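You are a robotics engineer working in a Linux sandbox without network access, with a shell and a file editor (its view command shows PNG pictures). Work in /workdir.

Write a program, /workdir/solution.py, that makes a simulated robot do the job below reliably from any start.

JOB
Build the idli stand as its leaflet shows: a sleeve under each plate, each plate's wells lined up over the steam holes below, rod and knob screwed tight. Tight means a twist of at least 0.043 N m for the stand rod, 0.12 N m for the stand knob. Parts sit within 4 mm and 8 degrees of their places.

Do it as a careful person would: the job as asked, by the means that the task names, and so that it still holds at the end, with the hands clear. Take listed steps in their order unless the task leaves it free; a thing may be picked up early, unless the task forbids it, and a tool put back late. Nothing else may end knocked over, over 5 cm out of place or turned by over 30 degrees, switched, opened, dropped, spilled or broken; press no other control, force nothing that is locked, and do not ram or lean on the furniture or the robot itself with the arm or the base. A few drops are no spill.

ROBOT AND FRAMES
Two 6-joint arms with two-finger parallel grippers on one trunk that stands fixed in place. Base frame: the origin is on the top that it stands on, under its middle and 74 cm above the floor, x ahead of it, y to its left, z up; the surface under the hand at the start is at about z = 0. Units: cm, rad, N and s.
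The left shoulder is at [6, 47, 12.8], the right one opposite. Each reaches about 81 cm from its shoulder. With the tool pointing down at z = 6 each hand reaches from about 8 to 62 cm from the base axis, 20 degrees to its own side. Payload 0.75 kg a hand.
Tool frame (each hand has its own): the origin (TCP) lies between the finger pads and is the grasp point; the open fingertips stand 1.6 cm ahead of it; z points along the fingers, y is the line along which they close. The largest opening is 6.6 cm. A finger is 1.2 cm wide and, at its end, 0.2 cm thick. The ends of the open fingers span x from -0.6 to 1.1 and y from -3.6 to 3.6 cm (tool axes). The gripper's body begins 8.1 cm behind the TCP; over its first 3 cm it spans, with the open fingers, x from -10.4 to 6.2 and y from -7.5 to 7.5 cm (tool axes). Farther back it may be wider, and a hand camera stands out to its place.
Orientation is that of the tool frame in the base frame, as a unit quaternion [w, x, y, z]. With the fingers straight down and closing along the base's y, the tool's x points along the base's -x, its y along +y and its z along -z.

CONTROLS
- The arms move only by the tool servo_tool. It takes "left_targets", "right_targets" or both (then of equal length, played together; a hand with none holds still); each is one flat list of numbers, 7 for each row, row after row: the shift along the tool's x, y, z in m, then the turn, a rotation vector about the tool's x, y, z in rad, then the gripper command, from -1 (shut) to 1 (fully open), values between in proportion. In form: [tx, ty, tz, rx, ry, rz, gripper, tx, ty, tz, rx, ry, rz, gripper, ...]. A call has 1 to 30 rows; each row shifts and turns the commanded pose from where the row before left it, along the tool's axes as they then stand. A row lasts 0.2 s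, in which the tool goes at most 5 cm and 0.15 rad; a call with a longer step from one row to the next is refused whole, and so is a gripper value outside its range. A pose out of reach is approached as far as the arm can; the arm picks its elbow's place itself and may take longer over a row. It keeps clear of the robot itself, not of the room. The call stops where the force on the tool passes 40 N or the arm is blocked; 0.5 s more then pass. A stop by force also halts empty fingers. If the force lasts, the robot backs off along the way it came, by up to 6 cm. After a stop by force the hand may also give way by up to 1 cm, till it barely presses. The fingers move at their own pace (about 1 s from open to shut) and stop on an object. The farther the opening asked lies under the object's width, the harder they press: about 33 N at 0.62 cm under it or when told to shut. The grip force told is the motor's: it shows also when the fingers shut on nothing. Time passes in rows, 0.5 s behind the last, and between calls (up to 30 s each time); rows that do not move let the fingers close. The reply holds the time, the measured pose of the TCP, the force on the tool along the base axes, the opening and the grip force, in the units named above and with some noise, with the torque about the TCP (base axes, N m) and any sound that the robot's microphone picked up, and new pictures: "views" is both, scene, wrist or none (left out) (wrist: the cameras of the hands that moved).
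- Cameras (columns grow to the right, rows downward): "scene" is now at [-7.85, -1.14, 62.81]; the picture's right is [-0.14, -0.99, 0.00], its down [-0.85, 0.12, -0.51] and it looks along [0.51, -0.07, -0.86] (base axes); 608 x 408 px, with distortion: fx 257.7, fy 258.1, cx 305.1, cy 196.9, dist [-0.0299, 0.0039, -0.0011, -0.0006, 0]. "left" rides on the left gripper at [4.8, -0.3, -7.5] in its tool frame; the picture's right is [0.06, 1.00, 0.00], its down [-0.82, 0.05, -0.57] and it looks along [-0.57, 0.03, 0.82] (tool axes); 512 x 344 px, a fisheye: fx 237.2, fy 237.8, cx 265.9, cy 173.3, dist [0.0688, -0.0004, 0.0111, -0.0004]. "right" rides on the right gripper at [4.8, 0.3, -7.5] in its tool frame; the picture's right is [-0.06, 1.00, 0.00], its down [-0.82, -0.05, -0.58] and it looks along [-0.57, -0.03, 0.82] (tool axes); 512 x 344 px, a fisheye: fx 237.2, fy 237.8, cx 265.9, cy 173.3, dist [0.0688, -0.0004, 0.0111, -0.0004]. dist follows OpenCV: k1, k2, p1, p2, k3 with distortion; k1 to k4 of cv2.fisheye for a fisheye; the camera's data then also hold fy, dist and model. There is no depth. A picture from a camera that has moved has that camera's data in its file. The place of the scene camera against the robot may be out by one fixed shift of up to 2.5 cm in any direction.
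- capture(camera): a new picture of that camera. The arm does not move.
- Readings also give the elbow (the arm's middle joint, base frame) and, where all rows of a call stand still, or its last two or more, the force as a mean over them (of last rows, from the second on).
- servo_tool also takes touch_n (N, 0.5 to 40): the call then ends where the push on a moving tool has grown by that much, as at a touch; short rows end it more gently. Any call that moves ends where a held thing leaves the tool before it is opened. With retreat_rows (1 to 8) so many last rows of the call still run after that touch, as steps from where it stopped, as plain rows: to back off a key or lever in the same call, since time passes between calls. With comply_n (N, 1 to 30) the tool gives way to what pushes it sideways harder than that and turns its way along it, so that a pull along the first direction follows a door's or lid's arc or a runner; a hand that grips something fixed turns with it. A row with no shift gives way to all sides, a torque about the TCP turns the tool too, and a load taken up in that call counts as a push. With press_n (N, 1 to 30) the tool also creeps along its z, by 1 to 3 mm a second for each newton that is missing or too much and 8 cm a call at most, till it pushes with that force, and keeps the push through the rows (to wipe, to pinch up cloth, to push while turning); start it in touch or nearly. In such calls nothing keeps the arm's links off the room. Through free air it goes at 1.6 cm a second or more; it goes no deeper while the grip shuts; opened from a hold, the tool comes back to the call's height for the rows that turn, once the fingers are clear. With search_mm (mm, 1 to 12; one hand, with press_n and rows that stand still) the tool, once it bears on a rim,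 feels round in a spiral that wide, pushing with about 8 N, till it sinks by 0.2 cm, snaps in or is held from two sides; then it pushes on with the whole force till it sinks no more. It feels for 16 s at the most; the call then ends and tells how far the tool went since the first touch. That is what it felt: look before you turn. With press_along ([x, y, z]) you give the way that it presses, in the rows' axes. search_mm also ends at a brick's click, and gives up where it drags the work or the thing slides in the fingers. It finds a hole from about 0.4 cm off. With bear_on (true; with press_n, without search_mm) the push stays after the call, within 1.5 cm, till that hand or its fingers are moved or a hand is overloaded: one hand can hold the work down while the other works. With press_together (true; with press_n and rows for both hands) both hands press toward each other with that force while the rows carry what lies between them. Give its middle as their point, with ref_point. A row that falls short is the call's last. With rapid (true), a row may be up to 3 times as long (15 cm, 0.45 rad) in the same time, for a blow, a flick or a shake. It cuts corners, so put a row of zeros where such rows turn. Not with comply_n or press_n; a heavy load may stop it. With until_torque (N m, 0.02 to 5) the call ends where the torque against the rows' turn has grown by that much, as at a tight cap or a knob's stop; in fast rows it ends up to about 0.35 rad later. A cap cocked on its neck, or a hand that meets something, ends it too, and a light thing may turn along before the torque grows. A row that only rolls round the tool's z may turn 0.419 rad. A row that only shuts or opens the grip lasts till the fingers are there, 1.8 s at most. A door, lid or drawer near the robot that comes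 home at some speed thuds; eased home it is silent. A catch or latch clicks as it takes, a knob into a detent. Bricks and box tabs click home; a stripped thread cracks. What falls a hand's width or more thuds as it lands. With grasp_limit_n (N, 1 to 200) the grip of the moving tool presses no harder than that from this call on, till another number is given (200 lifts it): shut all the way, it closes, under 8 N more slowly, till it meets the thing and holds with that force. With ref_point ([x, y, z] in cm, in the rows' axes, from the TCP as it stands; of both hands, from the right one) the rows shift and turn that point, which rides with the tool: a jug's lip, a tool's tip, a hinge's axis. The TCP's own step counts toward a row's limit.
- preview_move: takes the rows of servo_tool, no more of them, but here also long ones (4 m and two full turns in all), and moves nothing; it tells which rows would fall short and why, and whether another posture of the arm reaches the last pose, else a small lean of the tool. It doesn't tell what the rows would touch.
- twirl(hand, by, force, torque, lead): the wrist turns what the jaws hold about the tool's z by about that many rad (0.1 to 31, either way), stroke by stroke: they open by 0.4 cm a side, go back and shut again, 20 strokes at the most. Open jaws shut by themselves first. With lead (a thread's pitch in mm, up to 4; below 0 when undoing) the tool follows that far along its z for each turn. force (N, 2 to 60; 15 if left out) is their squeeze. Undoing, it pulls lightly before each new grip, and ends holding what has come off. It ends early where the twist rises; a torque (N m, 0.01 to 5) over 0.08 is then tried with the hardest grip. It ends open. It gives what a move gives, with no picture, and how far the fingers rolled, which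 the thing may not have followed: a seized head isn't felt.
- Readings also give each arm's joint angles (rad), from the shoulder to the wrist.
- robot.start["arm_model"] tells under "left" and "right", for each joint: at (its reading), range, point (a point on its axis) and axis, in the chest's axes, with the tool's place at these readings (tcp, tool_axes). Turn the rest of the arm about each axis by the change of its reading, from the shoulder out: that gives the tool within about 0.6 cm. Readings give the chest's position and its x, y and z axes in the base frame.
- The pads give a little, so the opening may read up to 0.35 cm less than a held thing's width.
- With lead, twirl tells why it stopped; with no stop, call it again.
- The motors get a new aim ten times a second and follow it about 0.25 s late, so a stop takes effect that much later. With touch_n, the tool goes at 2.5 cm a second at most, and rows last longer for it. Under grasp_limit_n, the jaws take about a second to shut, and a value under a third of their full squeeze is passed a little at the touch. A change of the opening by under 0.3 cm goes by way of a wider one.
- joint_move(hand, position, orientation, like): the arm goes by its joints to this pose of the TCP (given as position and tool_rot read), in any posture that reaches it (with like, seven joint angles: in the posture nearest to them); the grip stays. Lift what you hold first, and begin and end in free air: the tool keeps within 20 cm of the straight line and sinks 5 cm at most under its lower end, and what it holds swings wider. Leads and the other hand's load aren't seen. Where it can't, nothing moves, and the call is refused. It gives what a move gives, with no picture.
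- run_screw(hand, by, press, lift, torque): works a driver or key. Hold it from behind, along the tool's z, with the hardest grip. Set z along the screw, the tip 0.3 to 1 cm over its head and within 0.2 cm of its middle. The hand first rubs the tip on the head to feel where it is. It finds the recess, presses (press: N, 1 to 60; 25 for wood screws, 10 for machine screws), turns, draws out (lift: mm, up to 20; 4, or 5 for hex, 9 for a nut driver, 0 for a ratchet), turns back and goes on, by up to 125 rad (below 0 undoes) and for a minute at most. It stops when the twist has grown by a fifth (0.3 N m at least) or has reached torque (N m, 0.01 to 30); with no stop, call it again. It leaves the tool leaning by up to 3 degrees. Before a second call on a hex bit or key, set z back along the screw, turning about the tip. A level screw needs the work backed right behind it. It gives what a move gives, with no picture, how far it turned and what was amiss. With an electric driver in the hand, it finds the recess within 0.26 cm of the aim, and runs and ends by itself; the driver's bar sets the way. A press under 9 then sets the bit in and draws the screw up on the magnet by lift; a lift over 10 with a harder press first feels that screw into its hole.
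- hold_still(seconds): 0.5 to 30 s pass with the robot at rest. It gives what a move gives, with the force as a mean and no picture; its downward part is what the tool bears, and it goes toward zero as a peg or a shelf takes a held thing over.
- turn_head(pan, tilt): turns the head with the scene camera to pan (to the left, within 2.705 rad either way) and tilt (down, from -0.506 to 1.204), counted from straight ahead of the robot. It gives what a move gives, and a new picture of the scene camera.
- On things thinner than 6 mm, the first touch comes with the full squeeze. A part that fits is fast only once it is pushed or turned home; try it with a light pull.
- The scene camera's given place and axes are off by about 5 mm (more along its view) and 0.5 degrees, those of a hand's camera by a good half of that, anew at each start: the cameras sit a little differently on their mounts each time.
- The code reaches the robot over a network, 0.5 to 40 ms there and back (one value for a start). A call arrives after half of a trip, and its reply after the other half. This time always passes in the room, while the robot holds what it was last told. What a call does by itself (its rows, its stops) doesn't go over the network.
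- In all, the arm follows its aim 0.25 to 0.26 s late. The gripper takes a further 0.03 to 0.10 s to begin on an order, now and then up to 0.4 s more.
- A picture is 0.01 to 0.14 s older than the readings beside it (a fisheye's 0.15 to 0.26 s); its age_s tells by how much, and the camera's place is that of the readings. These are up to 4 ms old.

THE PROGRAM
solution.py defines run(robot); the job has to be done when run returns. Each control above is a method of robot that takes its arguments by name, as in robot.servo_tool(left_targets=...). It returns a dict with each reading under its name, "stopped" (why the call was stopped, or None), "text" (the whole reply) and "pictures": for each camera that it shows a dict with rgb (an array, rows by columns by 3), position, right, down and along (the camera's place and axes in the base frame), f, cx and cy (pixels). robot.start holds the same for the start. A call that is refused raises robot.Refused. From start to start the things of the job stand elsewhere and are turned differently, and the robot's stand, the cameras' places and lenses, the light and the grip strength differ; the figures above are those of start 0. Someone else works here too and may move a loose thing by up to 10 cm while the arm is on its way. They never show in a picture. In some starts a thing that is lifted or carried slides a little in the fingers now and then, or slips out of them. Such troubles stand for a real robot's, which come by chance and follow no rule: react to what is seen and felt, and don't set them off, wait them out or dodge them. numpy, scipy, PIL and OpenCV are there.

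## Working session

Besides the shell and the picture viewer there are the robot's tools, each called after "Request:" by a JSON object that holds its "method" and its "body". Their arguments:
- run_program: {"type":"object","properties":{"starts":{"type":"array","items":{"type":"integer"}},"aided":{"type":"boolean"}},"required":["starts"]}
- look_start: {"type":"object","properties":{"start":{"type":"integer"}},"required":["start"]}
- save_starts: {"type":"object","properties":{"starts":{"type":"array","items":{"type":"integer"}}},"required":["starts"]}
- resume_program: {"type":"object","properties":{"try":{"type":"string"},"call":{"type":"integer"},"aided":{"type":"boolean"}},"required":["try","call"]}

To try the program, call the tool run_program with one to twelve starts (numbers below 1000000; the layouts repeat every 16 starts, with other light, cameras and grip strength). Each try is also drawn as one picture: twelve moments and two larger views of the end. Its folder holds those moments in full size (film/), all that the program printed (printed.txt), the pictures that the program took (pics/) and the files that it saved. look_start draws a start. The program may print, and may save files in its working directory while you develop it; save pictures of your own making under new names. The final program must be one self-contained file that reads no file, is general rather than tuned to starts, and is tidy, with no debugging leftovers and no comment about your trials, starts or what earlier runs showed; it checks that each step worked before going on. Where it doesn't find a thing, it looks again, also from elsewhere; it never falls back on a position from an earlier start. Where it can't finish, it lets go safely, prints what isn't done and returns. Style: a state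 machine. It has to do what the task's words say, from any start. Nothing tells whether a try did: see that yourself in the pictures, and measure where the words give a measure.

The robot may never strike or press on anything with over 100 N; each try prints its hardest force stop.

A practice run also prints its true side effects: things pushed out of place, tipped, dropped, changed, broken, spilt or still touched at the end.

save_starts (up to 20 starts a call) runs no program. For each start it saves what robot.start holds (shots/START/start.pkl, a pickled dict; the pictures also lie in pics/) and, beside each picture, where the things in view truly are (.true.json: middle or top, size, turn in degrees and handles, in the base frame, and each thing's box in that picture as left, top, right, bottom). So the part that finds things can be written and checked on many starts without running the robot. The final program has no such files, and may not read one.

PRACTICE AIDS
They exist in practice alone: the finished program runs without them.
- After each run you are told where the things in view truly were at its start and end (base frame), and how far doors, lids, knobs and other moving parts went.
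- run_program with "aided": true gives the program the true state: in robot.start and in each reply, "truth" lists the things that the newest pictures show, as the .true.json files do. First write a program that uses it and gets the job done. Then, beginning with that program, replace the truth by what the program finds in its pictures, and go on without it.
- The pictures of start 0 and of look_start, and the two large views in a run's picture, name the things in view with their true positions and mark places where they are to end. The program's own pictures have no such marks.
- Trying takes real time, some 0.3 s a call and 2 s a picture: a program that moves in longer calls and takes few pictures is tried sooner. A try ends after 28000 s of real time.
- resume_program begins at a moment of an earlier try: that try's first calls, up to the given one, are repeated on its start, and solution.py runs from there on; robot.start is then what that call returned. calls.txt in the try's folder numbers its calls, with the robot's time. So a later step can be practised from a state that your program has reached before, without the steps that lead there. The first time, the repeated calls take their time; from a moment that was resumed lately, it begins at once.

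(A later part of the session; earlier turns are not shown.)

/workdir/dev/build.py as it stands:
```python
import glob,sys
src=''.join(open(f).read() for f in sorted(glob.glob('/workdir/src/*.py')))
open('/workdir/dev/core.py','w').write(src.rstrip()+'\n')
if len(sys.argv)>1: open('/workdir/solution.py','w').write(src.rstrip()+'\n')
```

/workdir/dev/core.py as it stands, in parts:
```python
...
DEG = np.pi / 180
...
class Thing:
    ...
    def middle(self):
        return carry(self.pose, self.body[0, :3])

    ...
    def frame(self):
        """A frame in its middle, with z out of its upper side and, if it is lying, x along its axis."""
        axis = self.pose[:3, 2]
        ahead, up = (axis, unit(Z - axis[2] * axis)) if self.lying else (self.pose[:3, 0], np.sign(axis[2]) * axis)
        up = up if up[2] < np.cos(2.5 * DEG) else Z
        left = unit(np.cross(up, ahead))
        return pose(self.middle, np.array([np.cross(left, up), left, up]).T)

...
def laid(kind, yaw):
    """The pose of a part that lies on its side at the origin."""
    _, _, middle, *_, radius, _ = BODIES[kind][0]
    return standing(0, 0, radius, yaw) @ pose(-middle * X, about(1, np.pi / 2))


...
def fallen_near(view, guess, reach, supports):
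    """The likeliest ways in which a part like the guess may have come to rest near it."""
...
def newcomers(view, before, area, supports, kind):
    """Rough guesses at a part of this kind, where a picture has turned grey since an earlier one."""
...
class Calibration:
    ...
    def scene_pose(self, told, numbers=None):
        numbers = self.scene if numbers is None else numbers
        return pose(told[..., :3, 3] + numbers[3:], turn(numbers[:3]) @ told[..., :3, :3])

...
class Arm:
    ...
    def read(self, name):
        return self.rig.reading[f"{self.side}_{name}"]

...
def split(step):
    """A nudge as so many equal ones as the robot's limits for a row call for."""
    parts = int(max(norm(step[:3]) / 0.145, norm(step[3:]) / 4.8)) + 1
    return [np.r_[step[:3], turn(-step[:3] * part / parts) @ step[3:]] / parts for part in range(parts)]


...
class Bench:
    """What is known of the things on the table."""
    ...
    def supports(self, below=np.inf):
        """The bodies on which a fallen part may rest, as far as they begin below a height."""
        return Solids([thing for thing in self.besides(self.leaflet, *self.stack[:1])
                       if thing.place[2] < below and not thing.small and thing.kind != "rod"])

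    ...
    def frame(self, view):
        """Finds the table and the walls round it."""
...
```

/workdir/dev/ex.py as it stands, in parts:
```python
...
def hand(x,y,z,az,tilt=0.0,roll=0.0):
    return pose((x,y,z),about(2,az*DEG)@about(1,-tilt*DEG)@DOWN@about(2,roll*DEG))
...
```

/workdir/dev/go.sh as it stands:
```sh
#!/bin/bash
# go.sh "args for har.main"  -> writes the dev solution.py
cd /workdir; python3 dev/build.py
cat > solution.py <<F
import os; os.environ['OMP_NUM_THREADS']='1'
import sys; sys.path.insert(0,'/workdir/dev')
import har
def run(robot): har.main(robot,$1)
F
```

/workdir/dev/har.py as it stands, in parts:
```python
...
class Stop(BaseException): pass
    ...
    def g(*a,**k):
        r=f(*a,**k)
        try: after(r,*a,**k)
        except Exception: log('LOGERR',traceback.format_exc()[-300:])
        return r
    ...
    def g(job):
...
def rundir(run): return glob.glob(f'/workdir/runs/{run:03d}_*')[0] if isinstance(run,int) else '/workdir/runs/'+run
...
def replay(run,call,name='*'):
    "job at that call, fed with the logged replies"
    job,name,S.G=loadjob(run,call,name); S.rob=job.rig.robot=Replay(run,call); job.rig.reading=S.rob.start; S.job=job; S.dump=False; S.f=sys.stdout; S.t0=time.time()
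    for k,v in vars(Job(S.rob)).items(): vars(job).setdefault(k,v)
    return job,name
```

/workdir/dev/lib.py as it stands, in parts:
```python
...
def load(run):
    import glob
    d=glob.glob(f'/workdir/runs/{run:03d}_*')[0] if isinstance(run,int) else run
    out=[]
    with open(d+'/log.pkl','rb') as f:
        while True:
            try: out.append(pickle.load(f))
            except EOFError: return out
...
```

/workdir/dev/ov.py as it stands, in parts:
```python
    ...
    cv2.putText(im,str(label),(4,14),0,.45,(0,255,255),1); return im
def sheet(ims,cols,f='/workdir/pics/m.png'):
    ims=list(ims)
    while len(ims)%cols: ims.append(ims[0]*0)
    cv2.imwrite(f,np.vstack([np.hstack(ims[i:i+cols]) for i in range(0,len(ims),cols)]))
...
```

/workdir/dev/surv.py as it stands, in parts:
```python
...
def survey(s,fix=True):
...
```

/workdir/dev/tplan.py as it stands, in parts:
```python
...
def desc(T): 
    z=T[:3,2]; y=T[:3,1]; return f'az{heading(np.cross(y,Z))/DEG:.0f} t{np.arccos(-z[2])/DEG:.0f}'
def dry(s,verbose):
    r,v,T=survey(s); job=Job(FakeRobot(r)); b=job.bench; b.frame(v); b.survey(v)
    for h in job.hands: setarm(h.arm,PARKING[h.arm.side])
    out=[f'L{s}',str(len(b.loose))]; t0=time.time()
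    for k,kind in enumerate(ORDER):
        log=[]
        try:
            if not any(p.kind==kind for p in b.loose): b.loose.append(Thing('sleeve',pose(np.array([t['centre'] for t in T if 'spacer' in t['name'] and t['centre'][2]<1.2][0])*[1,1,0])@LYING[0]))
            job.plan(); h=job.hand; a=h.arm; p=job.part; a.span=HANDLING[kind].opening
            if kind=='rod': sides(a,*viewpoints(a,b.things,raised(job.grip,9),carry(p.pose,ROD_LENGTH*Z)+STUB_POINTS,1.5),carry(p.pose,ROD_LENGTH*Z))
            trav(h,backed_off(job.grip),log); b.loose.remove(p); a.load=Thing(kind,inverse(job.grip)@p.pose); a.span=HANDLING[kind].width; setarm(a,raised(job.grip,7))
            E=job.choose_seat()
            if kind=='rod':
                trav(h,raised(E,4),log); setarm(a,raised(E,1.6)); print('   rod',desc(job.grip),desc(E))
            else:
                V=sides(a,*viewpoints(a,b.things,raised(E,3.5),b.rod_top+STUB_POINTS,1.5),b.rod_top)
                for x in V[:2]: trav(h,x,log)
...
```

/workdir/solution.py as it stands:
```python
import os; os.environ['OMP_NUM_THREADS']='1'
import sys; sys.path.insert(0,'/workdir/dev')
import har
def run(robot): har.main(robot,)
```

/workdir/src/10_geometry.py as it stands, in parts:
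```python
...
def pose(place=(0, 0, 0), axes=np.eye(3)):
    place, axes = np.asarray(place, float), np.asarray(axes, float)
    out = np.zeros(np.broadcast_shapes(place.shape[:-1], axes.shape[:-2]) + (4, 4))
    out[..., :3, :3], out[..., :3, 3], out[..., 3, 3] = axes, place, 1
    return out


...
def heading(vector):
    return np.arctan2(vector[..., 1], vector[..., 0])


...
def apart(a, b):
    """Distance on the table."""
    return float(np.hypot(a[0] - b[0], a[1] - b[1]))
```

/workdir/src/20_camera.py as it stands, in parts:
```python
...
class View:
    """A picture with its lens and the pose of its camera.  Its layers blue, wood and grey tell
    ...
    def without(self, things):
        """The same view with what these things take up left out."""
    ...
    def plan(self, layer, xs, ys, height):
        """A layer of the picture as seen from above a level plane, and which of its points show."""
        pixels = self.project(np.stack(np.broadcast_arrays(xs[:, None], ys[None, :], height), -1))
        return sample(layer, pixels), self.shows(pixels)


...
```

```bash
cd /workdir && python3 dev/build.py && cat > dev/t2.py <<'F'
"""offline: Bench.survey on the 16 survey pictures against the truth"""
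import sys,time; sys.path.insert(0,'/workdir/dev')
from surv import *
N={'plate':'idli plate','sleeve':'spacer sleeve','foot':'idli stand foot','rod':'stand rod','knob':'stand knob'}
for s in map(int,sys.argv[1:]):
    r,v,T=survey(s); b=Bench(); t0=time.time(); b.frame(v); b.survey(v); used=set(); errs=[]; out=[]
    for p in b.loose+[b.foot]:
        c=[(apart(t['centre'],p.middle),i) for i,t in enumerate(T) if t['name']==N[p.kind]]; d,i=min(c)
        t=T[i]
        if d>.7 or abs(t['centre'][2]-p.middle[2])>.6 or p.lying: out.append(f"{p.kind}{'(lying %.0f)'%(heading(p.pose[:,2])/DEG) if p.lying else ''} {p.middle.round(1)} vs {t['centre']} yaw {t['yaw']}")
        if d<2: used.add(i); errs.append(d)
    miss=[(t['name'],t['centre']) for i,t in enumerate(T) if i not in used and t['name'] in N.values()]
    print(s,len(b.loose),'max %.2f'%max(errs),'%.1fs'%(time.time()-t0),out,'MISSED' if miss else '',miss or '',flush=True)
F
(OMP_NUM_THREADS=1 python3 dev/t2.py 0 1 2 3 4 5 6 7 > /tmp/a.txt 2>&1 &  OMP_NUM_THREADS=1 python3 dev/t2.py 8 9 10 11 12 13 14 15 > /tmp/b.txt 2>&1; wait); cat /tmp/a.txt /tmp/b.txt
```

```text
0 14 max 0.16 2.2s []  
1 13 max 0.28 3.5s [] MISSED [('spacer sleeve', [45.0, -2.6, 1.0])]
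2 14 max 0.14 2.0s ['sleeve(lying 91) [ 44.3 -15.2   1.1] vs [44.2, -15.2, 1.0] yaw -178.0']  
3 14 max 0.21 2.3s []  
4 14 max 0.21 2.3s []  
5 14 max 0.20 2.3s []  
6 14 max 0.19 2.3s []  
7 14 max 0.19 2.4s []  
8 14 max 0.15 4.1s []  
9 14 max 0.19 3.9s []  
10 14 max 0.14 2.4s []  
11 14 max 0.18 3.9s []  
12 14 max 0.21 2.2s []  
13 14 max 0.23 3.9s []  
14 14 max 0.16 4.3s []  
15 14 max 0.18 2.2s []  
```

```bash
cd /workdir && python3 - <<'F'
s=open('dev/tplan.py').read()
s=s.replace("""b.loose.append(Thing('sleeve',pose(np.array([t['centre'] for t in T if 'spacer' in t['name'] and t['centre'][2]<1.2][0])*[1,1,0])@LYING[0]))
            job.plan(); h=job.hand""","""b.loose.append(Thing('sleeve',pose(np.array([t['centre'] for t in T if 'spacer' in t['name'] and t['centre'][2]<1.2][0])*[1,1,0])@laid('sleeve',0)))
            while 1:
                st=job.plan()
                if st==job.look_closer: job.part.examined=True; out.append('(look)'); continue
                if job.aside is not None: out.append(f'(detour {job.hand.arm.side[0]} {desc(job.grip)} -> {job.aside[:3,3].round()})'); job.part.pose=job.aside; continue
                break
            h=job.hand""")
s=s.replace("            if not any(p.kind==kind for p in b.loose): b.loose","            if k==1 and s==1: b.loose")
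open('dev/tplan.py','w').write(s)
F
(OMP_NUM_THREADS=1 python3 dev/tplan.py q 0 1 2 3 4 5 6 7 > /tmp/a.txt 2>&1 &  OMP_NUM_THREADS=1 python3 dev/tplan.py q 8 9 10 11 12 13 14 15 > /tmp/b.txt 2>&1; wait); cat /tmp/a.txt /tmp/b.txt
```

```text
   rod az-46 t12 az-60 t12
L0 14 shift0.0 rL sR8 pL sR5 pR sL2 pL sR pL sR pR sL pR kR 8s
   rod az47 t12 az75 t12
L1 13 shift3.3 rR sL8 pL (look) sR pR sL2 pL sR pL sR pR sR pR kR 9s
   rod az-58 t16 az-75 t16
L2 14 shift4.0 rL sR8 pL (look) sR pR sL2 pL sR pL sR pR sR pR kR 8s
   rod az45 t24 az90 t24
L3 14 shift2.5 rR sL8 pR sR5 pL sL2 pR sR pL sR pR sR pL kR 11s
   rod az-45 t12 az-90 t12
L4 14 shift0.0 rL sR8 pL sL5 pR sL2 pL sR pR sR pL sR pR kR 8s
   rod az44 t24 az60 t24
L5 14 shift0.0 rR sR8 pL sR5 pR sR2 pL sR pL sR pR sL pR kR 8s
   rod az50 t20 az60 t20
L6 14 shift0.0 rR sR8 pL sR5 pR sR2 pL sL pR sL pL sL pR kR 9s
   rod az-45 t16 az-60 t16
L7 14 shift4.0 rL sR8 pL sL5 pR sL2 pL sR pL sL pR sL pR kR 10s
   rod az60 t12 az90 t12
L8 14 shift0.0 rR sR8 pL sR5 pR sR2 pL sR pL sL pR sR pR kR 9s
   rod az60 t12 az60 t12
   10 pR az-60 t30>az75 t30 f0.0 1 3!1.4 1 [[-10,2,-2,0],[-8,10,-2,-40],[-6,-2,1,40],[-12,6,-2,-20]] 2 chk139 1
L9 14 shift4.0 rR sL8 pL sL5 pR sR2 pL sR pL sR pR sL pR kR 10s
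   rod az-45 t12 az-120 t12
L10 14 shift0.0 rL sR8 pL sR5 pR sR2 pR sL pL sR pR sL pL kL 11s
   rod az-60 t12 az-75 t12
L11 14 shift0.0 rL sR8 pR sL5 pL sR2 pR sR pL sL pR sR pL kR 8s
   rod az-46 t12 az-60 t12
L12 14 shift3.3 rL sR8 pL sL5 pR sL2 pL sL pL sL pR sR pR kR 9s
   rod az56 t16 az120 t16
L13 14 shift0.0 rR sR8 pL sR5 pR sR2 pL sL pL sL pR sR pR kR 11s
   rod az60 t12 az90 t12
L14 14 shift2.5 rR sR8 pL sR5 pR sR2 pL sR pL sL pR sR pR kR 9s
   rod az55 t16 az75 t16
L15 14 shift1.5 rR sR8 pL sR5 pR sL2 pL sL pR sL pL sL pR kR 9s
```

```bash
cd /workdir && cat dev/rp.py; ls runs/034_*/ | tr '\n' ' ' | cut -c1-3000; echo; ls runs/033_*/ | tr '\n' ' '
```

```text
"rp.py RUN call:state ... : replay single states with the present code"
import sys; sys.path.insert(0,'/workdir/dev')
from har import *
install()
for a in sys.argv[2:]:
    c,n=a.split(':'); job,name=replay(int(sys.argv[1]),int(c),n); t=time.time()
    try: getattr(job,name)()
    except (Stop,AssertionError,Trouble,KeyError) as e: print('   end',S.rob.n,repr(e))
    print('   cpu %.1f'%(time.time()-t))
calls.txt film film.png job_0000_clear_view.pkl job_0002_map_table.pkl job_0004_calibrate.pkl job_0032_survey.pkl job_0034_choose.pkl job_0034_pick.pkl job_0034_plan.pkl job_0047_bring_rod.pkl job_0047_choose.pkl job_0053_insert_rod.pkl job_0063_survey.pkl job_0065_choose.pkl job_0065_hold_foot.pkl job_0074_screw_rod.pkl job_0109_check_rod.pkl job_0114_survey.pkl job_0117_choose.pkl job_0117_pick.pkl job_0117_plan.pkl job_0119_recover.pkl job_0120_survey.pkl job_0123_choose.pkl job_0123_pick.pkl job_0123_plan.pkl job_0132_aim.pkl job_0132_choose.pkl job_0137_thread.pkl job_0143_lower.pkl job_0146_release.pkl job_0148_check.pkl job_0150_survey.pkl job_0152_choose.pkl job_0152_pick.pkl job_0152_plan.pkl job_0161_aim.pkl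 job_0161_choose.pkl job_0168_thread.pkl job_0175_lower.pkl job_0179_release.pkl job_0181_check.pkl job_0183_survey.pkl job_0185_choose.pkl job_0185_pick.pkl job_0185_plan.pkl job_0194_aim.pkl job_0194_choose.pkl job_0198_thread.pkl job_0205_lower.pkl job_0208_release.pkl job_0210_check.pkl job_0212_survey.pkl job_0214_choose.pkl job_0214_pick.pkl job_0214_plan.pkl job_0223_aim.pkl job_0223_choose.pkl job_0229_thread.pkl job_0236_lower.pkl job_0239_release.pkl job_0241_check.pkl job_0243_survey.pkl job_0245_choose.pkl job_0245_pick.pkl job_0245_plan.pkl job_0255_aim.pkl job_0255_choose.pkl job_0261_thread.pkl job_0267_lower.pkl job_0270_release.pkl job_0272_check.pkl job_0274_survey.pkl job_0276_choose.pkl job_0276_pick.pkl job_0276_plan.pkl job_0285_aim.pkl job_0285_choose.pkl job_0290_thread.pkl job_0297_lower.pkl job_0300_release.pkl job_0302_check.pkl job_0304_survey.pkl job_0307_choose.pkl job_0307_pick.pkl job_0307_plan.pkl job_0316_aim.pkl job_0316_choose.pkl job_0318_recover.pkl job_0319_survey.pkl job_0322_choose.pkl job_0322_pick.pkl job_0322_plan.pkl job_0331_aim.pkl job_0331_choose.pkl job_0337_thread.pkl job_0352_lower.pkl job_0355_release.pkl job_0357_check.pkl job_0359_survey.pkl job_0361_choose.pkl job_0361_pick.pkl job_0361_plan.pkl job_0363_recover.pkl job_0364_survey.pkl job_0366_choose.pkl job_0366_pick.pkl job_0366_plan.pkl job_0375_aim.pkl job_0375_choose.pkl job_0382_thread.pkl job_0389_lower.pkl job_0392_release.pkl job_0394_check.pkl job_0396_survey.pkl job_0398_choose.pkl job_0398_plan.pkl job_0398_recover.pkl job_0399_survey.pkl job_0400_choose.pkl job_0400_plan.pkl job_0400_recover.pkl job_0401_survey.pkl job_0402_choose.pkl job_0402_plan.pkl job_0402_recover.pkl job_0403_survey.pkl job_0404_choose.pkl job_0404_plan.pkl job_0404_recover.pkl job_0405_survey.pkl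 job_0406_choose.pkl job_0406_plan.pkl job_0406_recover.pkl job_0407_survey.pkl job_0408_choose.pkl job_0408_plan.pkl job_0408_recover.pkl job_0409_survey.pkl job_0410_choose.pkl job_0410_plan.pkl job_0410_recover.pkl job_0411_survey.pkl job_0412_choose.pkl job_0412_plan.pkl job_0412_recover.pkl job_0413_survey.pkl job_0414_choose.pkl job_0414_give_up.pkl job_0414_plan.pkl log.pkl pics printed.txt solution.py trace.txt 

calls.txt film film.png job_0000_clear_view.pkl job_0002_map_table.pkl job_0004_calibrate.pkl job_0032_survey.pkl job_0033_choose.pkl job_0033_pick.pkl job_0033_plan.pkl job_0046_bring_rod.pkl job_0046_choose.pkl job_0054_insert_rod.pkl job_0059_bring_rod.pkl job_0059_choose.pkl job_0068_recover.pkl job_0070_survey.pkl job_0073_bring_rod.pkl job_0073_choose.pkl job_0081_insert_rod.pkl job_0092_bring_rod.pkl job_0092_choose.pkl job_0099_recover.pkl job_0101_survey.pkl job_0104_bring_rod.pkl job_0104_choose.pkl job_0112_recover.pkl job_0114_survey.pkl job_0117_choose.pkl job_0117_put_back.pkl job_0123_recover.pkl job_0124_survey.pkl job_0127_choose.pkl job_0127_pick.pkl job_0127_plan.pkl job_0132_recover.pkl job_0133_survey.pkl job_0136_choose.pkl job_0136_pick.pkl job_0136_plan.pkl job_0141_recover.pkl job_0142_survey.pkl job_0145_choose.pkl job_0145_pick.pkl job_0145_plan.pkl job_0150_recover.pkl job_0151_survey.pkl job_0154_choose.pkl job_0154_pick.pkl job_0154_plan.pkl job_0159_recover.pkl job_0160_survey.pkl job_0163_choose.pkl job_0163_pick.pkl job_0163_plan.pkl job_0168_give_up.pkl log.pkl pics printed.txt solution.py trace.txt 
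```

```bash
cd /workdir && cat src/30_model.py | head -30; cat src/40_parts.py src/55_room.py
```

```text
# ------------------------------------------------------------------------------ arm geometry

UPPER_ARM, FOREARM, HAND = np.hypot(30, 6), 30.0, 19.97
ELBOW_BEND = np.arctan2(6, 30)
DOWN = np.diag([-1.0, 1.0, -1.0])
WRIST_TO_TOOL = about(1, -np.pi / 2) @ DOWN
SHOULDER = {"left": np.array([6, 47, 12.8]), "right": np.array([6, -47, 12.8])}
JOINT_SIGN = {"left": np.array([-1, 1, 1, -1, 1, -1]), "right": np.ones(6)}
JOINT_LOW = np.array([-2.9, -1.7, 0.42, -2.6, 0.2, -2.9])
JOINT_HIGH = np.array([2.9, 1.15, 2.9, 2.6, 2.05, 2.9])
CAMERA_MOUNT = {"left": nudge([-0.490, -0.461, 1.459, 4.74, -0.31, -7.45]),
                "right": nudge([-0.468, -0.498, 1.575, 4.74, 0.30, -7.45])}
FULL_OPENING = 6.6


def chain(joints):
    """Elbow, wrist, tool pose and joint axes of an ideal arm whose shoulder is the origin."""
    q = np.moveaxis(np.asarray(joints, float), -1, 0)
    waist = about(2, q[0])
    elbow = (waist @ about(1, q[1] + ELBOW_BEND - np.pi / 2))[..., 0] * UPPER_ARM
    forearm = waist @ about(1, q[1] + q[2] - np.pi / 2) @ about(0, q[3])
    wrist = elbow + forearm[..., 0] * FOREARM
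    hand = forearm @ about(1, q[4]) @ about(0, q[5])
    axes = [waist[..., 2], waist[..., 1], waist[..., 1], forearm[..., 0], forearm[..., 1], hand[..., 0]]
    return elbow, wrist, pose(wrist + hand[..., 0] * HAND, hand @ WRIST_TO_TOOL), np.stack(axes, -2)


def solve_chain(tool):


# ----------------------------------------------------------------------- the shapes of things
# Each part's frame lies in the middle of its underside, with z up along its hole.

PLATE_RADIUS, PLATE_HEIGHT, PLATE_FLOOR, PLATE_WALL, PLATE_HOLE = 6.98, 2.4, 1.52, 0.27, 0.505
WELL_OFFSET, WELL_RADIUS, WELL_STEP = 3.85, 2.55, 120 * DEG
WELLS = [WELL_OFFSET * level(i * WELL_STEP) + PLATE_FLOOR * Z for i in range(3)]
STEAM_HOLES = [reach * level((i + 0.5) * WELL_STEP + aside * DEG) + PLATE_FLOOR * Z for i in range(3)
               for reach, aside in ((3.6, 0), (4.6, -5), (4.6, 5), (5.6, -9), (5.6, 0), (5.6, 9))]
FOOT_RADIUS, FOOT_RIM, FOOT_FLOOR, FOOT_WALL = 5.8, 1.13, 0.38, 0.3
BOSS_RADIUS, BOSS_TOP, BOSS_HOLE = 1.32, 1.8, 0.36
SLEEVE_RADIUS, SLEEVE_HEIGHT, SLEEVE_HOLE = 1.1, 2.8, 0.4
ROD_RADIUS, ROD_LENGTH, THREAD_RADIUS, TIP_LENGTH, STUB_LENGTH = 0.4, 21.1, 0.3, 1.2, 1.2
KNOB_RADIUS, KNOB_HEIGHT, KNOB_BRIM, KNOB_CROWN, NECK_RADIUS, NECK_HEIGHT = 1.44, 3.2, 2.86, 1.06, 0.81, 1.76
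BOARD, SOCKET, SOCKET_RADIUS, SOCKET_TOP = np.array([9.25, 4.2, 1.0]), np.array([-7.1, 0, 0]), 1.25, 4.0
PEGS, PEG_RADIUS, PEG_TOP = list(itertools.product((-2.8, 2.2, 7.2), (-2.4, 2.4))), 0.35, 2.2
LEAFLET_WIDTH, LEAFLET_LENGTH, LEAFLET_LEAN = 42.0, 31.5, 29 * DEG


def plate_outline(eye):
    floor = np.vstack([circle(well, WELL_RADIUS, 40, BRIGHT) for well in WELLS]
                      + [circle(PLATE_FLOOR * Z, PLATE_HOLE, 12, DARK)]
                      + [circle(hole, 0.12, 3, DARK) for hole in STEAM_HOLES if norm(eye - hole) < 22])
    return np.vstack([floor[in_line(eye, floor, PLATE_HEIGHT, PLATE_RADIUS - PLATE_WALL - 0.2)],
                      far_arc(eye, PLATE_HEIGHT, PLATE_RADIUS, 36, BRIGHT, 2.8)])


def boss_outline(eye):
    return np.vstack([circle(BOSS_TOP * Z, BOSS_RADIUS, 24, EITHER), circle(BOSS_TOP * Z, BOSS_HOLE, 12, DARK),
                      limbs(eye, BOSS_RADIUS, FOOT_FLOOR + 0.2, BOSS_TOP - 0.2, 4, EITHER),
                      near_arc(eye, FOOT_FLOOR, BOSS_RADIUS, 8, EITHER)])


def foot_outline(eye):
    return np.vstack([circle(FOOT_RIM * Z, FOOT_RADIUS, 72, BRIGHT), boss_outline(eye)])


def sleeve_outline(eye):
    outline = [barrel(eye, SLEEVE_RADIUS, 0, SLEEVE_HEIGHT, 10, EITHER)]
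    end = np.clip(eye[2], 0, SLEEVE_HEIGHT)
    if abs(eye[2] - end) > 0.15 * norm(eye):
        outline += [near_arc(eye, end, SLEEVE_RADIUS, 10, EITHER), circle(end * Z, SLEEVE_HOLE, 14, DARK)]
    return np.vstack(outline)


def sleeve_side(eye):
    """The half of a sleeve's side that faces the eye."""
    ends = [near_arc(eye, height, SLEEVE_RADIUS - 0.1, 10, DARK, 2.2) for height in (0, SLEEVE_HEIGHT)]
    ends[0][:, 6:9], ends[1][:, 6:9] = -Z, Z
    return np.vstack([limbs(eye, SLEEVE_RADIUS - 0.1, 0.2, SLEEVE_HEIGHT - 0.2, 10, DARK), *ends])


def knob_outline(eye):
    steep = abs(eye[2] - KNOB_HEIGHT) > np.hypot(*eye[:2])
    top = (far_arc if eye[2] > KNOB_HEIGHT else near_arc)(
        eye, *((KNOB_BRIM, KNOB_RADIUS) if steep else (KNOB_HEIGHT, KNOB_CROWN)), 10, DARK, 1.8)
    chin = (near_arc if eye[2] > NECK_HEIGHT else far_arc)(eye, NECK_HEIGHT, KNOB_RADIUS, 14, DARK, 2.8)
    top[:, 8], chin[:, 8] = 1, -1
    neck = barrel(eye, NECK_RADIUS, 0, NECK_HEIGHT, 8, DARK)
    neck = neck[(neck[:, 2] < NECK_HEIGHT) & ~in_line(eye, neck, NECK_HEIGHT, KNOB_RADIUS + 0.15)]
    if len(neck):
        chin = chin[abs(chin[:, :3] @ level(heading(eye) + np.pi / 2)) > NECK_RADIUS]
    return np.vstack([limbs(eye, KNOB_RADIUS, NECK_HEIGHT + 0.1, KNOB_BRIM - 0.1, 5, DARK), top, chin, neck,
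                      near_arc(eye, KNOB_HEIGHT, KNOB_CROWN, 6 * (eye[2] > KNOB_HEIGHT + 2), BRIGHT, 2.0)])


def stub_outline(eye, shaft=2.5):
    """The upper end of the rod with so much of its shaft; the frame lies in its top."""
    return np.vstack([far_arc(eye, -0.02, THREAD_RADIUS - 0.06, 12, EITHER),
                      near_arc(eye, -0.06, THREAD_RADIUS - 0.04, 6, EITHER, 1.8),
                      limbs(eye, THREAD_RADIUS, -0.85, -0.15, 8, EITHER),
                      near_arc(eye, -STUB_LENGTH - 0.05, ROD_RADIUS, 5 * (shaft > 0), EITHER),
                      limbs(eye, ROD_RADIUS, -STUB_LENGTH - shaft, -STUB_LENGTH - 0.1, int(4 * shaft), EITHER)])


def tip_outline(eye, shaft=10.0):
    """The lower end of the rod with so much of its shaft."""
    return np.vstack([limbs(eye, THREAD_RADIUS, 0.1, TIP_LENGTH - 0.35, 6, EITHER),
                      near_arc(eye, 0.03, THREAD_RADIUS - 0.02, 8, EITHER),
                      near_arc(eye, TIP_LENGTH, ROD_RADIUS - 0.02, 5, EITHER),
                      limbs(eye, ROD_RADIUS, TIP_LENGTH + 0.1, TIP_LENGTH + shaft, int(4 * shaft), EITHER)])


def rod_outline(eye):
    half = partial(tip_outline, shaft=ROD_LENGTH / 2 - TIP_LENGTH)
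    return np.vstack([half(eye), mounted(half, end_over_end(ROD_LENGTH))(eye)])


def board_outline(eye):
    corners = [BOARD * (i, j, 1) for i, j in ((1, 1), (-1, 1), (-1, -1), (1, -1))]
    return np.vstack([line(a, b, unit((a + b) * (1, 1, 0)), int(2 * norm(b - a)), BRIGHT)
                      for a, b in zip(corners, corners[1:] + corners[:1])])


def socket_outline(eye):
    return np.vstack([barrel(eye, SOCKET_RADIUS, BOARD[2], SOCKET_TOP, 10, EITHER),
                      near_arc(eye, SOCKET_TOP, SOCKET_RADIUS, 10, BRIGHT)])


def leaflet_outline(eye):
    left, up = LEAFLET_WIDTH / 2 * Y + 0.3 * Z, 0.7 * LEAFLET_LENGTH * about(1, LEAFLET_LEAN) @ Z
    right = left * (1, -1, 1)
    return np.vstack([line(left, right, -Z, 40, BRIGHT), line(left, left + up, Y, 20, BRIGHT),
                      line(right, right + up, -Y, 20, BRIGHT)])


OUTLINES = {"foot": foot_outline, "rod": rod_outline, "sleeve": sleeve_outline, "plate": plate_outline,
            "knob": knob_outline}


def finger_outline(opening):
    """The edges of the fingertips that the hand's camera sees, in the tool's frame."""
    edges = []
    for side in (-1, 1):
        y = opening / 2 - 0.01
        edges += [line((-0.101, side * (y + 0.014), 1.4), (-1.56, side * (y + 0.35), -3.4), -X, 20, DARK),
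                  line((0.11, side * y, 1.6), (0.76, side * y, 1.6), Z, 8, DARK),
                  line((1.017, side * (y + 0.19), 1.3), (1.701, side * (y + 1.06), -1.6), X, 14, DARK)]
    return np.vstack(edges)


def finger_hulls(opening):
    """Convex bodies, in the tool's frame, that together cover the fingers in the hand's picture."""
    hulls = []
    for side in (-1, 1):
        def section(z, back, front, inner, outer):
            return [(x, side * (opening / 2 + y), z) for x in (back, front) for y in (inner, outer)]
        tip, waist = section(1.6, -0.05, 0.95, 0, 0.2), section(-2.0, -1.15, 1.85, 0.2, 1.6)
        root = section(-6.9, -2.6, 3.2, 0.5, 4.4)
        hulls += [np.array(tip + waist), np.array(waist + root)]
    return hulls


# ------------------------------------------------------------------------------ keeping clear
# Arms and what they carry are taken as balls: middle (3) and radius.

FINGER_BALLS = [(0.5, 0.1, 1.15, 0.6), (0.4, 0.3, 0.1, 0.9), (0.35, 0.6, -1.5, 1.4),
                (0.3, 1.0, -3.5, 2.0), (0.3, 1.9, -6.2, 2.9)]
PALM_BALLS = ([(x, y, -9.35, 2.2) for x in (-1.3, 1.3) for y in (-6, -3, 0, 3, 6)]
              + [(4.5, 0, -8.7, 2.6), (-5, 0, -12, 3.0), (-7.2, 0, -12, 3.0), (-9.4, 0, -12, 3.2)]
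              + [(0, 0, z, 3.8) for z in (-13, -17, -20.5)])
PART_BALLS = {
    "sleeve": [(0, 0, z, 1.25) for z in (0.8, 2.0)],
    "knob": [(0, 0, 0.7, 0.9), (0, 0, 2.3, 1.6)],
    "rod": [(0, 0, z, 0.8) for z in np.linspace(0.7, ROD_LENGTH - 0.7, 15)],
    "plate": [(*radius * level(angle)[:2], 1.2, 1.5) for radius, count in ((5.7, 18), (3, 8), (0, 1))
              for angle in np.arange(count) * 2 * np.pi / count],
    "foot": [(*5 * level(angle)[:2], 0.6, 0.95) for angle in np.arange(20) * np.pi / 10],
}
LEVERS = np.array([50, 50, 40, 20, 22, 12])      # about how far a turn of each joint moves the hand


def hand_balls(opening, load=None):
    """The balls of a hand and its load in the tool's frame, those that may touch the table first."""
    balls = [(x, side * (opening / 2 + y), z, r) for x, y, z, r in FINGER_BALLS for side in (-1, 1)]
    if load:
        balls = [(*carry(load.pose, ball[:3]), ball[3]) for ball in PART_BALLS[load.kind]] + balls
    return np.array(balls + PALM_BALLS)


def arm_balls(model, joints, balls):
    """The middles and radii of a hand's balls and of those of its forearm, in the base frame."""
    elbow, wrist, tool, _ = chain(joints + model.error(joints))
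    forearm = elbow[..., None, :] + np.linspace(0, 0.85, 6)[:, None] * (wrist - elbow)[..., None, :]
    return (carry(model.base, np.concatenate([carry(tool, balls[:, :3]), forearm], -2)),
            np.r_[balls[:, 3], 5, [3.6] * 5])


def sweep(start, end):
    return norm((end - start) * LEVERS, axis=-1)


def strain(joints):
    """Grows toward the ends of the joints' ranges."""
    share = (2 * joints - JOINT_LOW - JOINT_HIGH) / (JOINT_HIGH - JOINT_LOW)
    return 2 * (share ** 6).sum(-1) + 0.15 * joints[..., 3] ** 2


class Room(Solids):
    """What one arm, with its fingers so far open and a load posed in its tool's frame, must
    keep clear of: the things, the other arm and the table."""

    def __init__(self, arm, things, opening, load=None):
        super().__init__(things)
        self.model, self.balls, self.start = arm.model, hand_balls(opening, load), arm.joints
        self.low = len(self.balls) - len(PALM_BALLS) - 4
        other = arm.other
        self.other = arm_balls(other.model, other.joints, hand_balls(other.opening, other.load))

    def beside(self, points):
        """How far points are from the other arm."""
        return (cdist(points.reshape(-1, 3), self.other[0]) - self.other[1]).min(1).reshape(points.shape[:-1])

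    def clearance(self, joints, floor=None):
        """The least gap in each posture.  Unless a floor is given, fingers and load may go
        down to the table."""
        middles, radii = arm_balls(self.model, joints, self.balls)
        over = middles[..., 2] - (floor or 0)
        if floor is None:
            over[..., :self.low] += 3
        return (np.min([self.gaps(middles), over, self.beside(middles) - 1], 0) - radii).min(-1)

    def cost(self, tools, least=0.5):
        """How awkward each tool pose is; infinite if it is out of reach or too close to something."""
        joints = self.model.joints_for(tools)
        cost, reached = np.full(joints.shape[:-1], np.inf), within_range(joints)
        if reached.any():
            gap = self.clearance(joints[reached])
            cost[reached] = np.where(gap > least, strain(joints[reached]) + 3 * np.exp(least - gap), np.inf)
        return cost

    def detour(self, tools):
        """A cost for how far the arm has to go to each pose."""
        return 0.02 * np.nan_to_num(sweep(self.start, self.model.joints_for(tools)))

    def sees(self, tools, points, size):
        """From which tool poses the camera shows all these points of a thing of this size."""
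        eye = self.model.mount[:3, 3]
        rays = carry(inverse(tools), points) - eye
        reach, rays = norm(rays, axis=-1, keepdims=True), unit(rays)
        local = rays @ self.model.mount[:3, :3]
        framed = (local[..., 2] > 0.64) & (abs(local[..., 1]) < 0.56)
        middles, radii = self.balls[:-len(PALM_BALLS), :3] - eye, self.balls[:-len(PALM_BALLS), 3]
        nearest = np.clip(rays @ middles.T, 0, reach)[..., None] * rays[..., None, :]
        shown = (framed & (norm(nearest - middles, axis=-1) > radii).all(-1)).all(-1)
        eyes = carry(tools[shown], eye)
        lines = np.linspace(points[0] + size * unit(eyes - points[0]), eyes, 24)
        shown[shown] = np.minimum(self.gaps(lines), self.beside(lines)).min(0) > 0.2 if len(eyes) else False
        return shown

    def route(self, goal, margin):
        """Postures that lead to a goal with a margin, which may shrink toward the ends."""
        start, floor = self.start, KNOB_HEIGHT
        ends = np.array([start, goal])
        tight = self.clearance(ends, floor)

        def is_free(postures):
            eased = tight[:, None] - 0.15 + 0.12 * np.maximum(sweep(ends[:, None], postures) - 4, 0)
            return self.clearance(postures, floor) >= np.minimum(margin, eased.min(0))

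        tools, chance = self.model.tool(ends), np.random.default_rng(0)
        asides = [self.model.joints_for(move) for by in (4, 8, 14)
                  for move in (raised(tools, by), tools @ pose(-by * Z))]
        for spread, margin in ((0.25, margin), (0.45, margin), (0.7, margin), (0.4, margin / 2)):
            shares = np.clip(chance.uniform(-0.2, 1.2, (160, 1)), 0, 1)
            nodes = np.vstack(asides + [start + shares * (goal - start) + chance.normal(0, spread, (160, 6))])
            nodes = nodes[within_range(nodes)]
            nodes = np.vstack([ends, nodes[is_free(nodes)]])
            lengths, checked = sweep(nodes[:, None], nodes) + 12, set()
            for _ in range(250):
                before = dijkstra(lengths, indices=1, return_predecessors=True)[1]
                way = [0]
                while before[way[-1]] >= 0:
                    way.append(before[way[-1]])
                if len(way) == 1:
                    break
                for i, j in zip(way, way[1:]):
                    if (i, j) not in checked and not is_free(
                            np.linspace(nodes[i], nodes[j], int(lengths[i, j] / 1.5))).all():
                        lengths[i, j] = lengths[j, i] = 0
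                        break
                    checked.add((i, j))
                else:
                    return nodes[way[1:]]
        raise Trouble("there is no free way")
```

```bash
cd /workdir && cat > /tmp/n1.py <<'F'
import sys; sys.path.insert(0,'/workdir/dev')
from har import *
job,_=replay(33,127,'choose'); L=load(rundir(33)); b=job.bench
def sv(c):
    v=View(L[c][2]['pictures']['scene']); v.pose=job.rig.calibration.scene_pose(v.told); return v
for t in b.things: t.examined=False
v0,v1=sv(33),sv(127)
t=time.time(); g=newcomers(v1.without(b.fittings+[b.leaflet]),v0.smooth.astype(np.uint8),b.area,b.supports(),'rod'); print(time.time()-t)
for p in g: print(p.middle,heading(p.pose[:,2])/DEG)
for p in g[:1]:
    for q in fallen_near(v1,p,2.5,b.supports()): print(q.middle,q.pose[:3,2],heading(q.pose[:,2])/DEG)
cv2.imwrite('pics/m.png',cv2.resize(v1.rgb.astype(np.uint8)[...,::-1],None,fx=1.6,fy=1.6))
print([l for l in open(rundir(33)+'/printed.txt').read().split('\n')][-8:])
F
OMP_NUM_THREADS=1 python3 /tmp/n1.py; cat dev/ov.py | head -50
```

```text
0.5162746906280518
[42.5  7.4  0.4] 72.0
[40.9  2.6  0.4] 72.0
[44.1 12.2  0.4] 72.0
[41.7   7.16  2.48] [ 0.38  0.9  -0.19] 67.05387570109545
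['pick: the top of the rod is not where it was', 'pick: the top of the rod is not where it was', 'pick: the top of the rod is not where it was', 'pick: the top of the rod is not where it was', 'pick: the top of the rod is not where it was', 'Not done: fit the rod, fit the sleeve, fit the plate, fit the sleeve, fit the plate, fit the sleeve, fit the plate, fit the sleeve, fit the plate, fit the sleeve, fit the plate, fit the sleeve, fit the plate, fit the knob, tighten the rod, tighten the knob', 'calls 170 real 644 stack 0 troubles Counter({0: 9})', '']
import sys,pickle,json; sys.path.insert(0,'/workdir/dev')
from lib import load,qR
from ex import *
def toldq(r,h): return solve_chain(pose(r[h+'_position']-SHOULDER[h],qR(r[h+'_tool_rot'])))
def views(run,cal,cover=True):
    "all hand views of a run: (call, view, truth, reading)"
    L=load('/workdir/runs/'+run); last=L[0][2]; out=[]
    for i,(nm,kw,r,_) in enumerate(L):
        if 'left_position' in r: last=r
        for h,p in r.get('pictures',{}).items():
            if h=='scene' or i==0: continue
            v=View(p); v.arm=h; v.joints=toldq(last,h); m=cal.models[h]; v.pose=m.camera(v.joints); v.tool=m.tool(v.joints); v.opening=last[h+'_grip_width']
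            if cover:
                for hull in finger_hulls(v.opening): v.cover(carry(inverse(m.mount),hull))
            out.append((i,v,r.get('truth'),last))
    return out
def calof(name): return pickle.load(open('/workdir/dev/state_'+name+'.pkl','rb'))[0]
class Fake: pass
def gaugeof(cal,T): f=Fake(); f.calibration=cal; return gauge(f,T)
def tile(v,centre,pts=(),half=60,size=400,label=''):
    "zoomed crop round a 3-D point with projected points, turned upright"
    c=v.project(np.array(centre,float)); s=size/(2*half); sg=-1 if v.fisheye else 1
    M=np.array([[sg*s,0,size/2-sg*s*c[0]],[0,sg*s,size/2-sg*s*c[1]]])
    im=cv2.warpAffine(v.rgb.astype(np.uint8)[...,::-1].copy(),M,(size,size),flags=cv2.INTER_CUBIC)
    for k,P in enumerate(pts):
        if len(P)==0: continue
        P=np.asarray(P); px=v.project(P) if P.shape[1]==3 else P
        for p in px@M[:,:2].T+M[:,2]:
            if np.isfinite(p).all(): cv2.circle(im,(int(p[0]*8),int(p[1]*8)),8,[(0,0,255),(0,255,0),(0,255,255),(255,0,255),(255,255,0)][k%5],-1,cv2.LINE_AA,3)
    cv2.putText(im,str(label),(4,14),0,.45,(0,255,255),1); return im
def sheet(ims,cols,f='/workdir/pics/m.png'):
    ims=list(ims)
    while len(ims)%cols: ims.append(ims[0]*0)
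    cv2.imwrite(f,np.vstack([np.hstack(ims[i:i+cols]) for i in range(0,len(ims),cols)]))
def ring(c,r,n=24): return circle(np.array(c,float),r,n,0)[:,:3]
def opts(m,shape):
    o=shape(inverse(m.local)[:3,3]); f,n,w,sh=find_edges(m.view,o,m.local,1.5); px=m.view.pixels(carry(m.local,o[:,:3]))
    ok=(w>.5)&(abs(((px-f)*n).sum(1))<.8)
    return [px[~ok&sh],px[ok]]
```

View /workdir/pics/m.png

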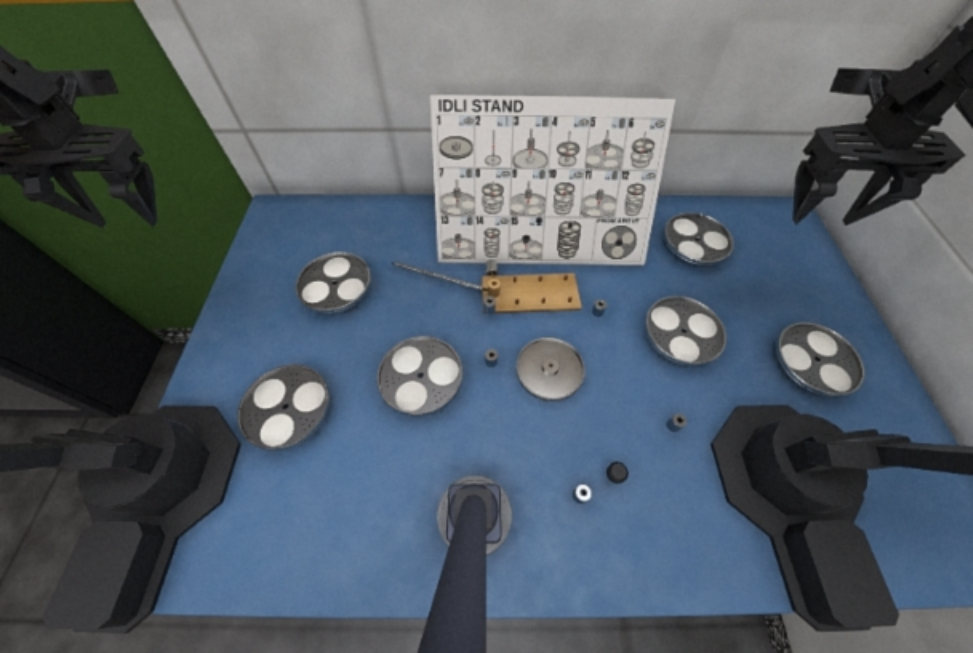

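```bash
cd /workdir && dev/go.sh "" && cat solution.py
```

```text
import os; os.environ['OMP_NUM_THREADS']='1'
import sys; sys.path.insert(0,'/workdir/dev')
import har
def run(robot): har.main(robot,)
```

Request:
{"method": "run_program", "body": {"starts": [49], "aided": true}}

```text
start 49: the program ran to its end; ended at 423 s after 277 calls; force stops 0; side effects: none; picture: runs/035_start49/film.png
truly, at the start (base frame, cm): idli stand foot middle [23.2, -12.5, 0.9], turned -90.0 degrees; spacer sleeve middle [35.2, -2.1, 2.4], turned -52.0 degrees; idli plate middle [21.5, 9.5, 1.2], turned -168.0 degrees; spacer sleeve middle [2.9, -15.3, 1.4], turned -32.0 degrees; idli plate middle [30.2, -37.3, 1.2], turned -44.0 degrees; spacer sleeve middle [13.3, -31.7, 1.4], turned -170.0 degrees; idli plate middle [16.0, 30.8, 1.2], turned -154.0 degrees; spacer sleeve middle [45.0, -2.6, 1.0], turned 94.0 degrees; idli plate middle [24.3, -59.6, 1.2], turned 114.0 degrees; spacer sleeve middle [24.7, -2.5, 1.4], turned -126.0 degrees; idli plate middle [41.0, 27.9, 1.2], turned 155.0 degrees; spacer sleeve middle [35.1, -22.6, 1.4], turned 64.0 degrees; idli plate middle [52.6, -46.1, 1.2], turned 55.0 degrees; stand rod middle [38.8, -3.0, 11.6], turned -88.0 degrees; stand knob middle [5.7, -20.7, 1.6], turned -127.0 degrees; sleeve holder middle [39.3, -10.0, 2.0], turned -88.0 degrees
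truly, at the end (base frame, cm): idli stand foot middle [21.7, -8.7, 0.9], turned -75.0 degrees; spacer sleeve middle [34.9, -2.1, 2.4], turned -52.0 degrees; idli plate middle [21.5, 9.5, 1.2], turned -168.0 degrees; spacer sleeve middle [2.9, -15.3, 1.4], turned -32.0 degrees; idli plate middle [30.2, -37.3, 1.2], turned -44.0 degrees; spacer sleeve middle [13.3, -31.7, 1.4], turned -170.0 degrees; idli plate middle [16.0, 30.8, 1.2], turned -154.0 degrees; spacer sleeve middle [45.0, -2.6, 1.0], turned 94.0 degrees; idli plate middle [24.3, -59.6, 1.2], turned 114.0 degrees; spacer sleeve middle [24.6, -2.4, 1.4], turned -126.0 degrees; idli plate middle [41.0, 27.9, 1.2], turned 155.0 degrees; spacer sleeve middle [35.1, -22.6, 1.4], turned 64.0 degrees; idli plate middle [52.6, -46.1, 1.2], turned 55.0 degrees; stand rod middle [20.4, -2.9, 2.0], turned 177.0 degrees; stand knob middle [5.7, -20.7, 1.6], turned -127.0 degrees; sleeve holder middle [39.1, -10.0, 2.0], turned -87.0 degrees
screw_rod: the top of the rod is not where it was
screw_rod: the top of the rod is not where it was
screw_rod: the top of the rod is not where it was
screw_rod: the top of the rod is not where it was
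screw_rod: the top of the rod is not where it was
screw_rod: the top of the rod is not where it was
screw_rod: the top of the rod is not where it was
screw_rod: the top of the rod is not where it was
screw_rod: the top of the rod is not where it was
Not done: fit the sleeve, fit the plate, fit the sleeve, fit the plate, fit the sleeve, fit the plate, fit the sleeve, fit the plate, fit the sleeve, fit the plate, fit the sleeve, fit the plate, fit the knob, tighten the rod, tighten the knob
calls 277 real 834 stack 1 troubles Counter({1: 9})
```

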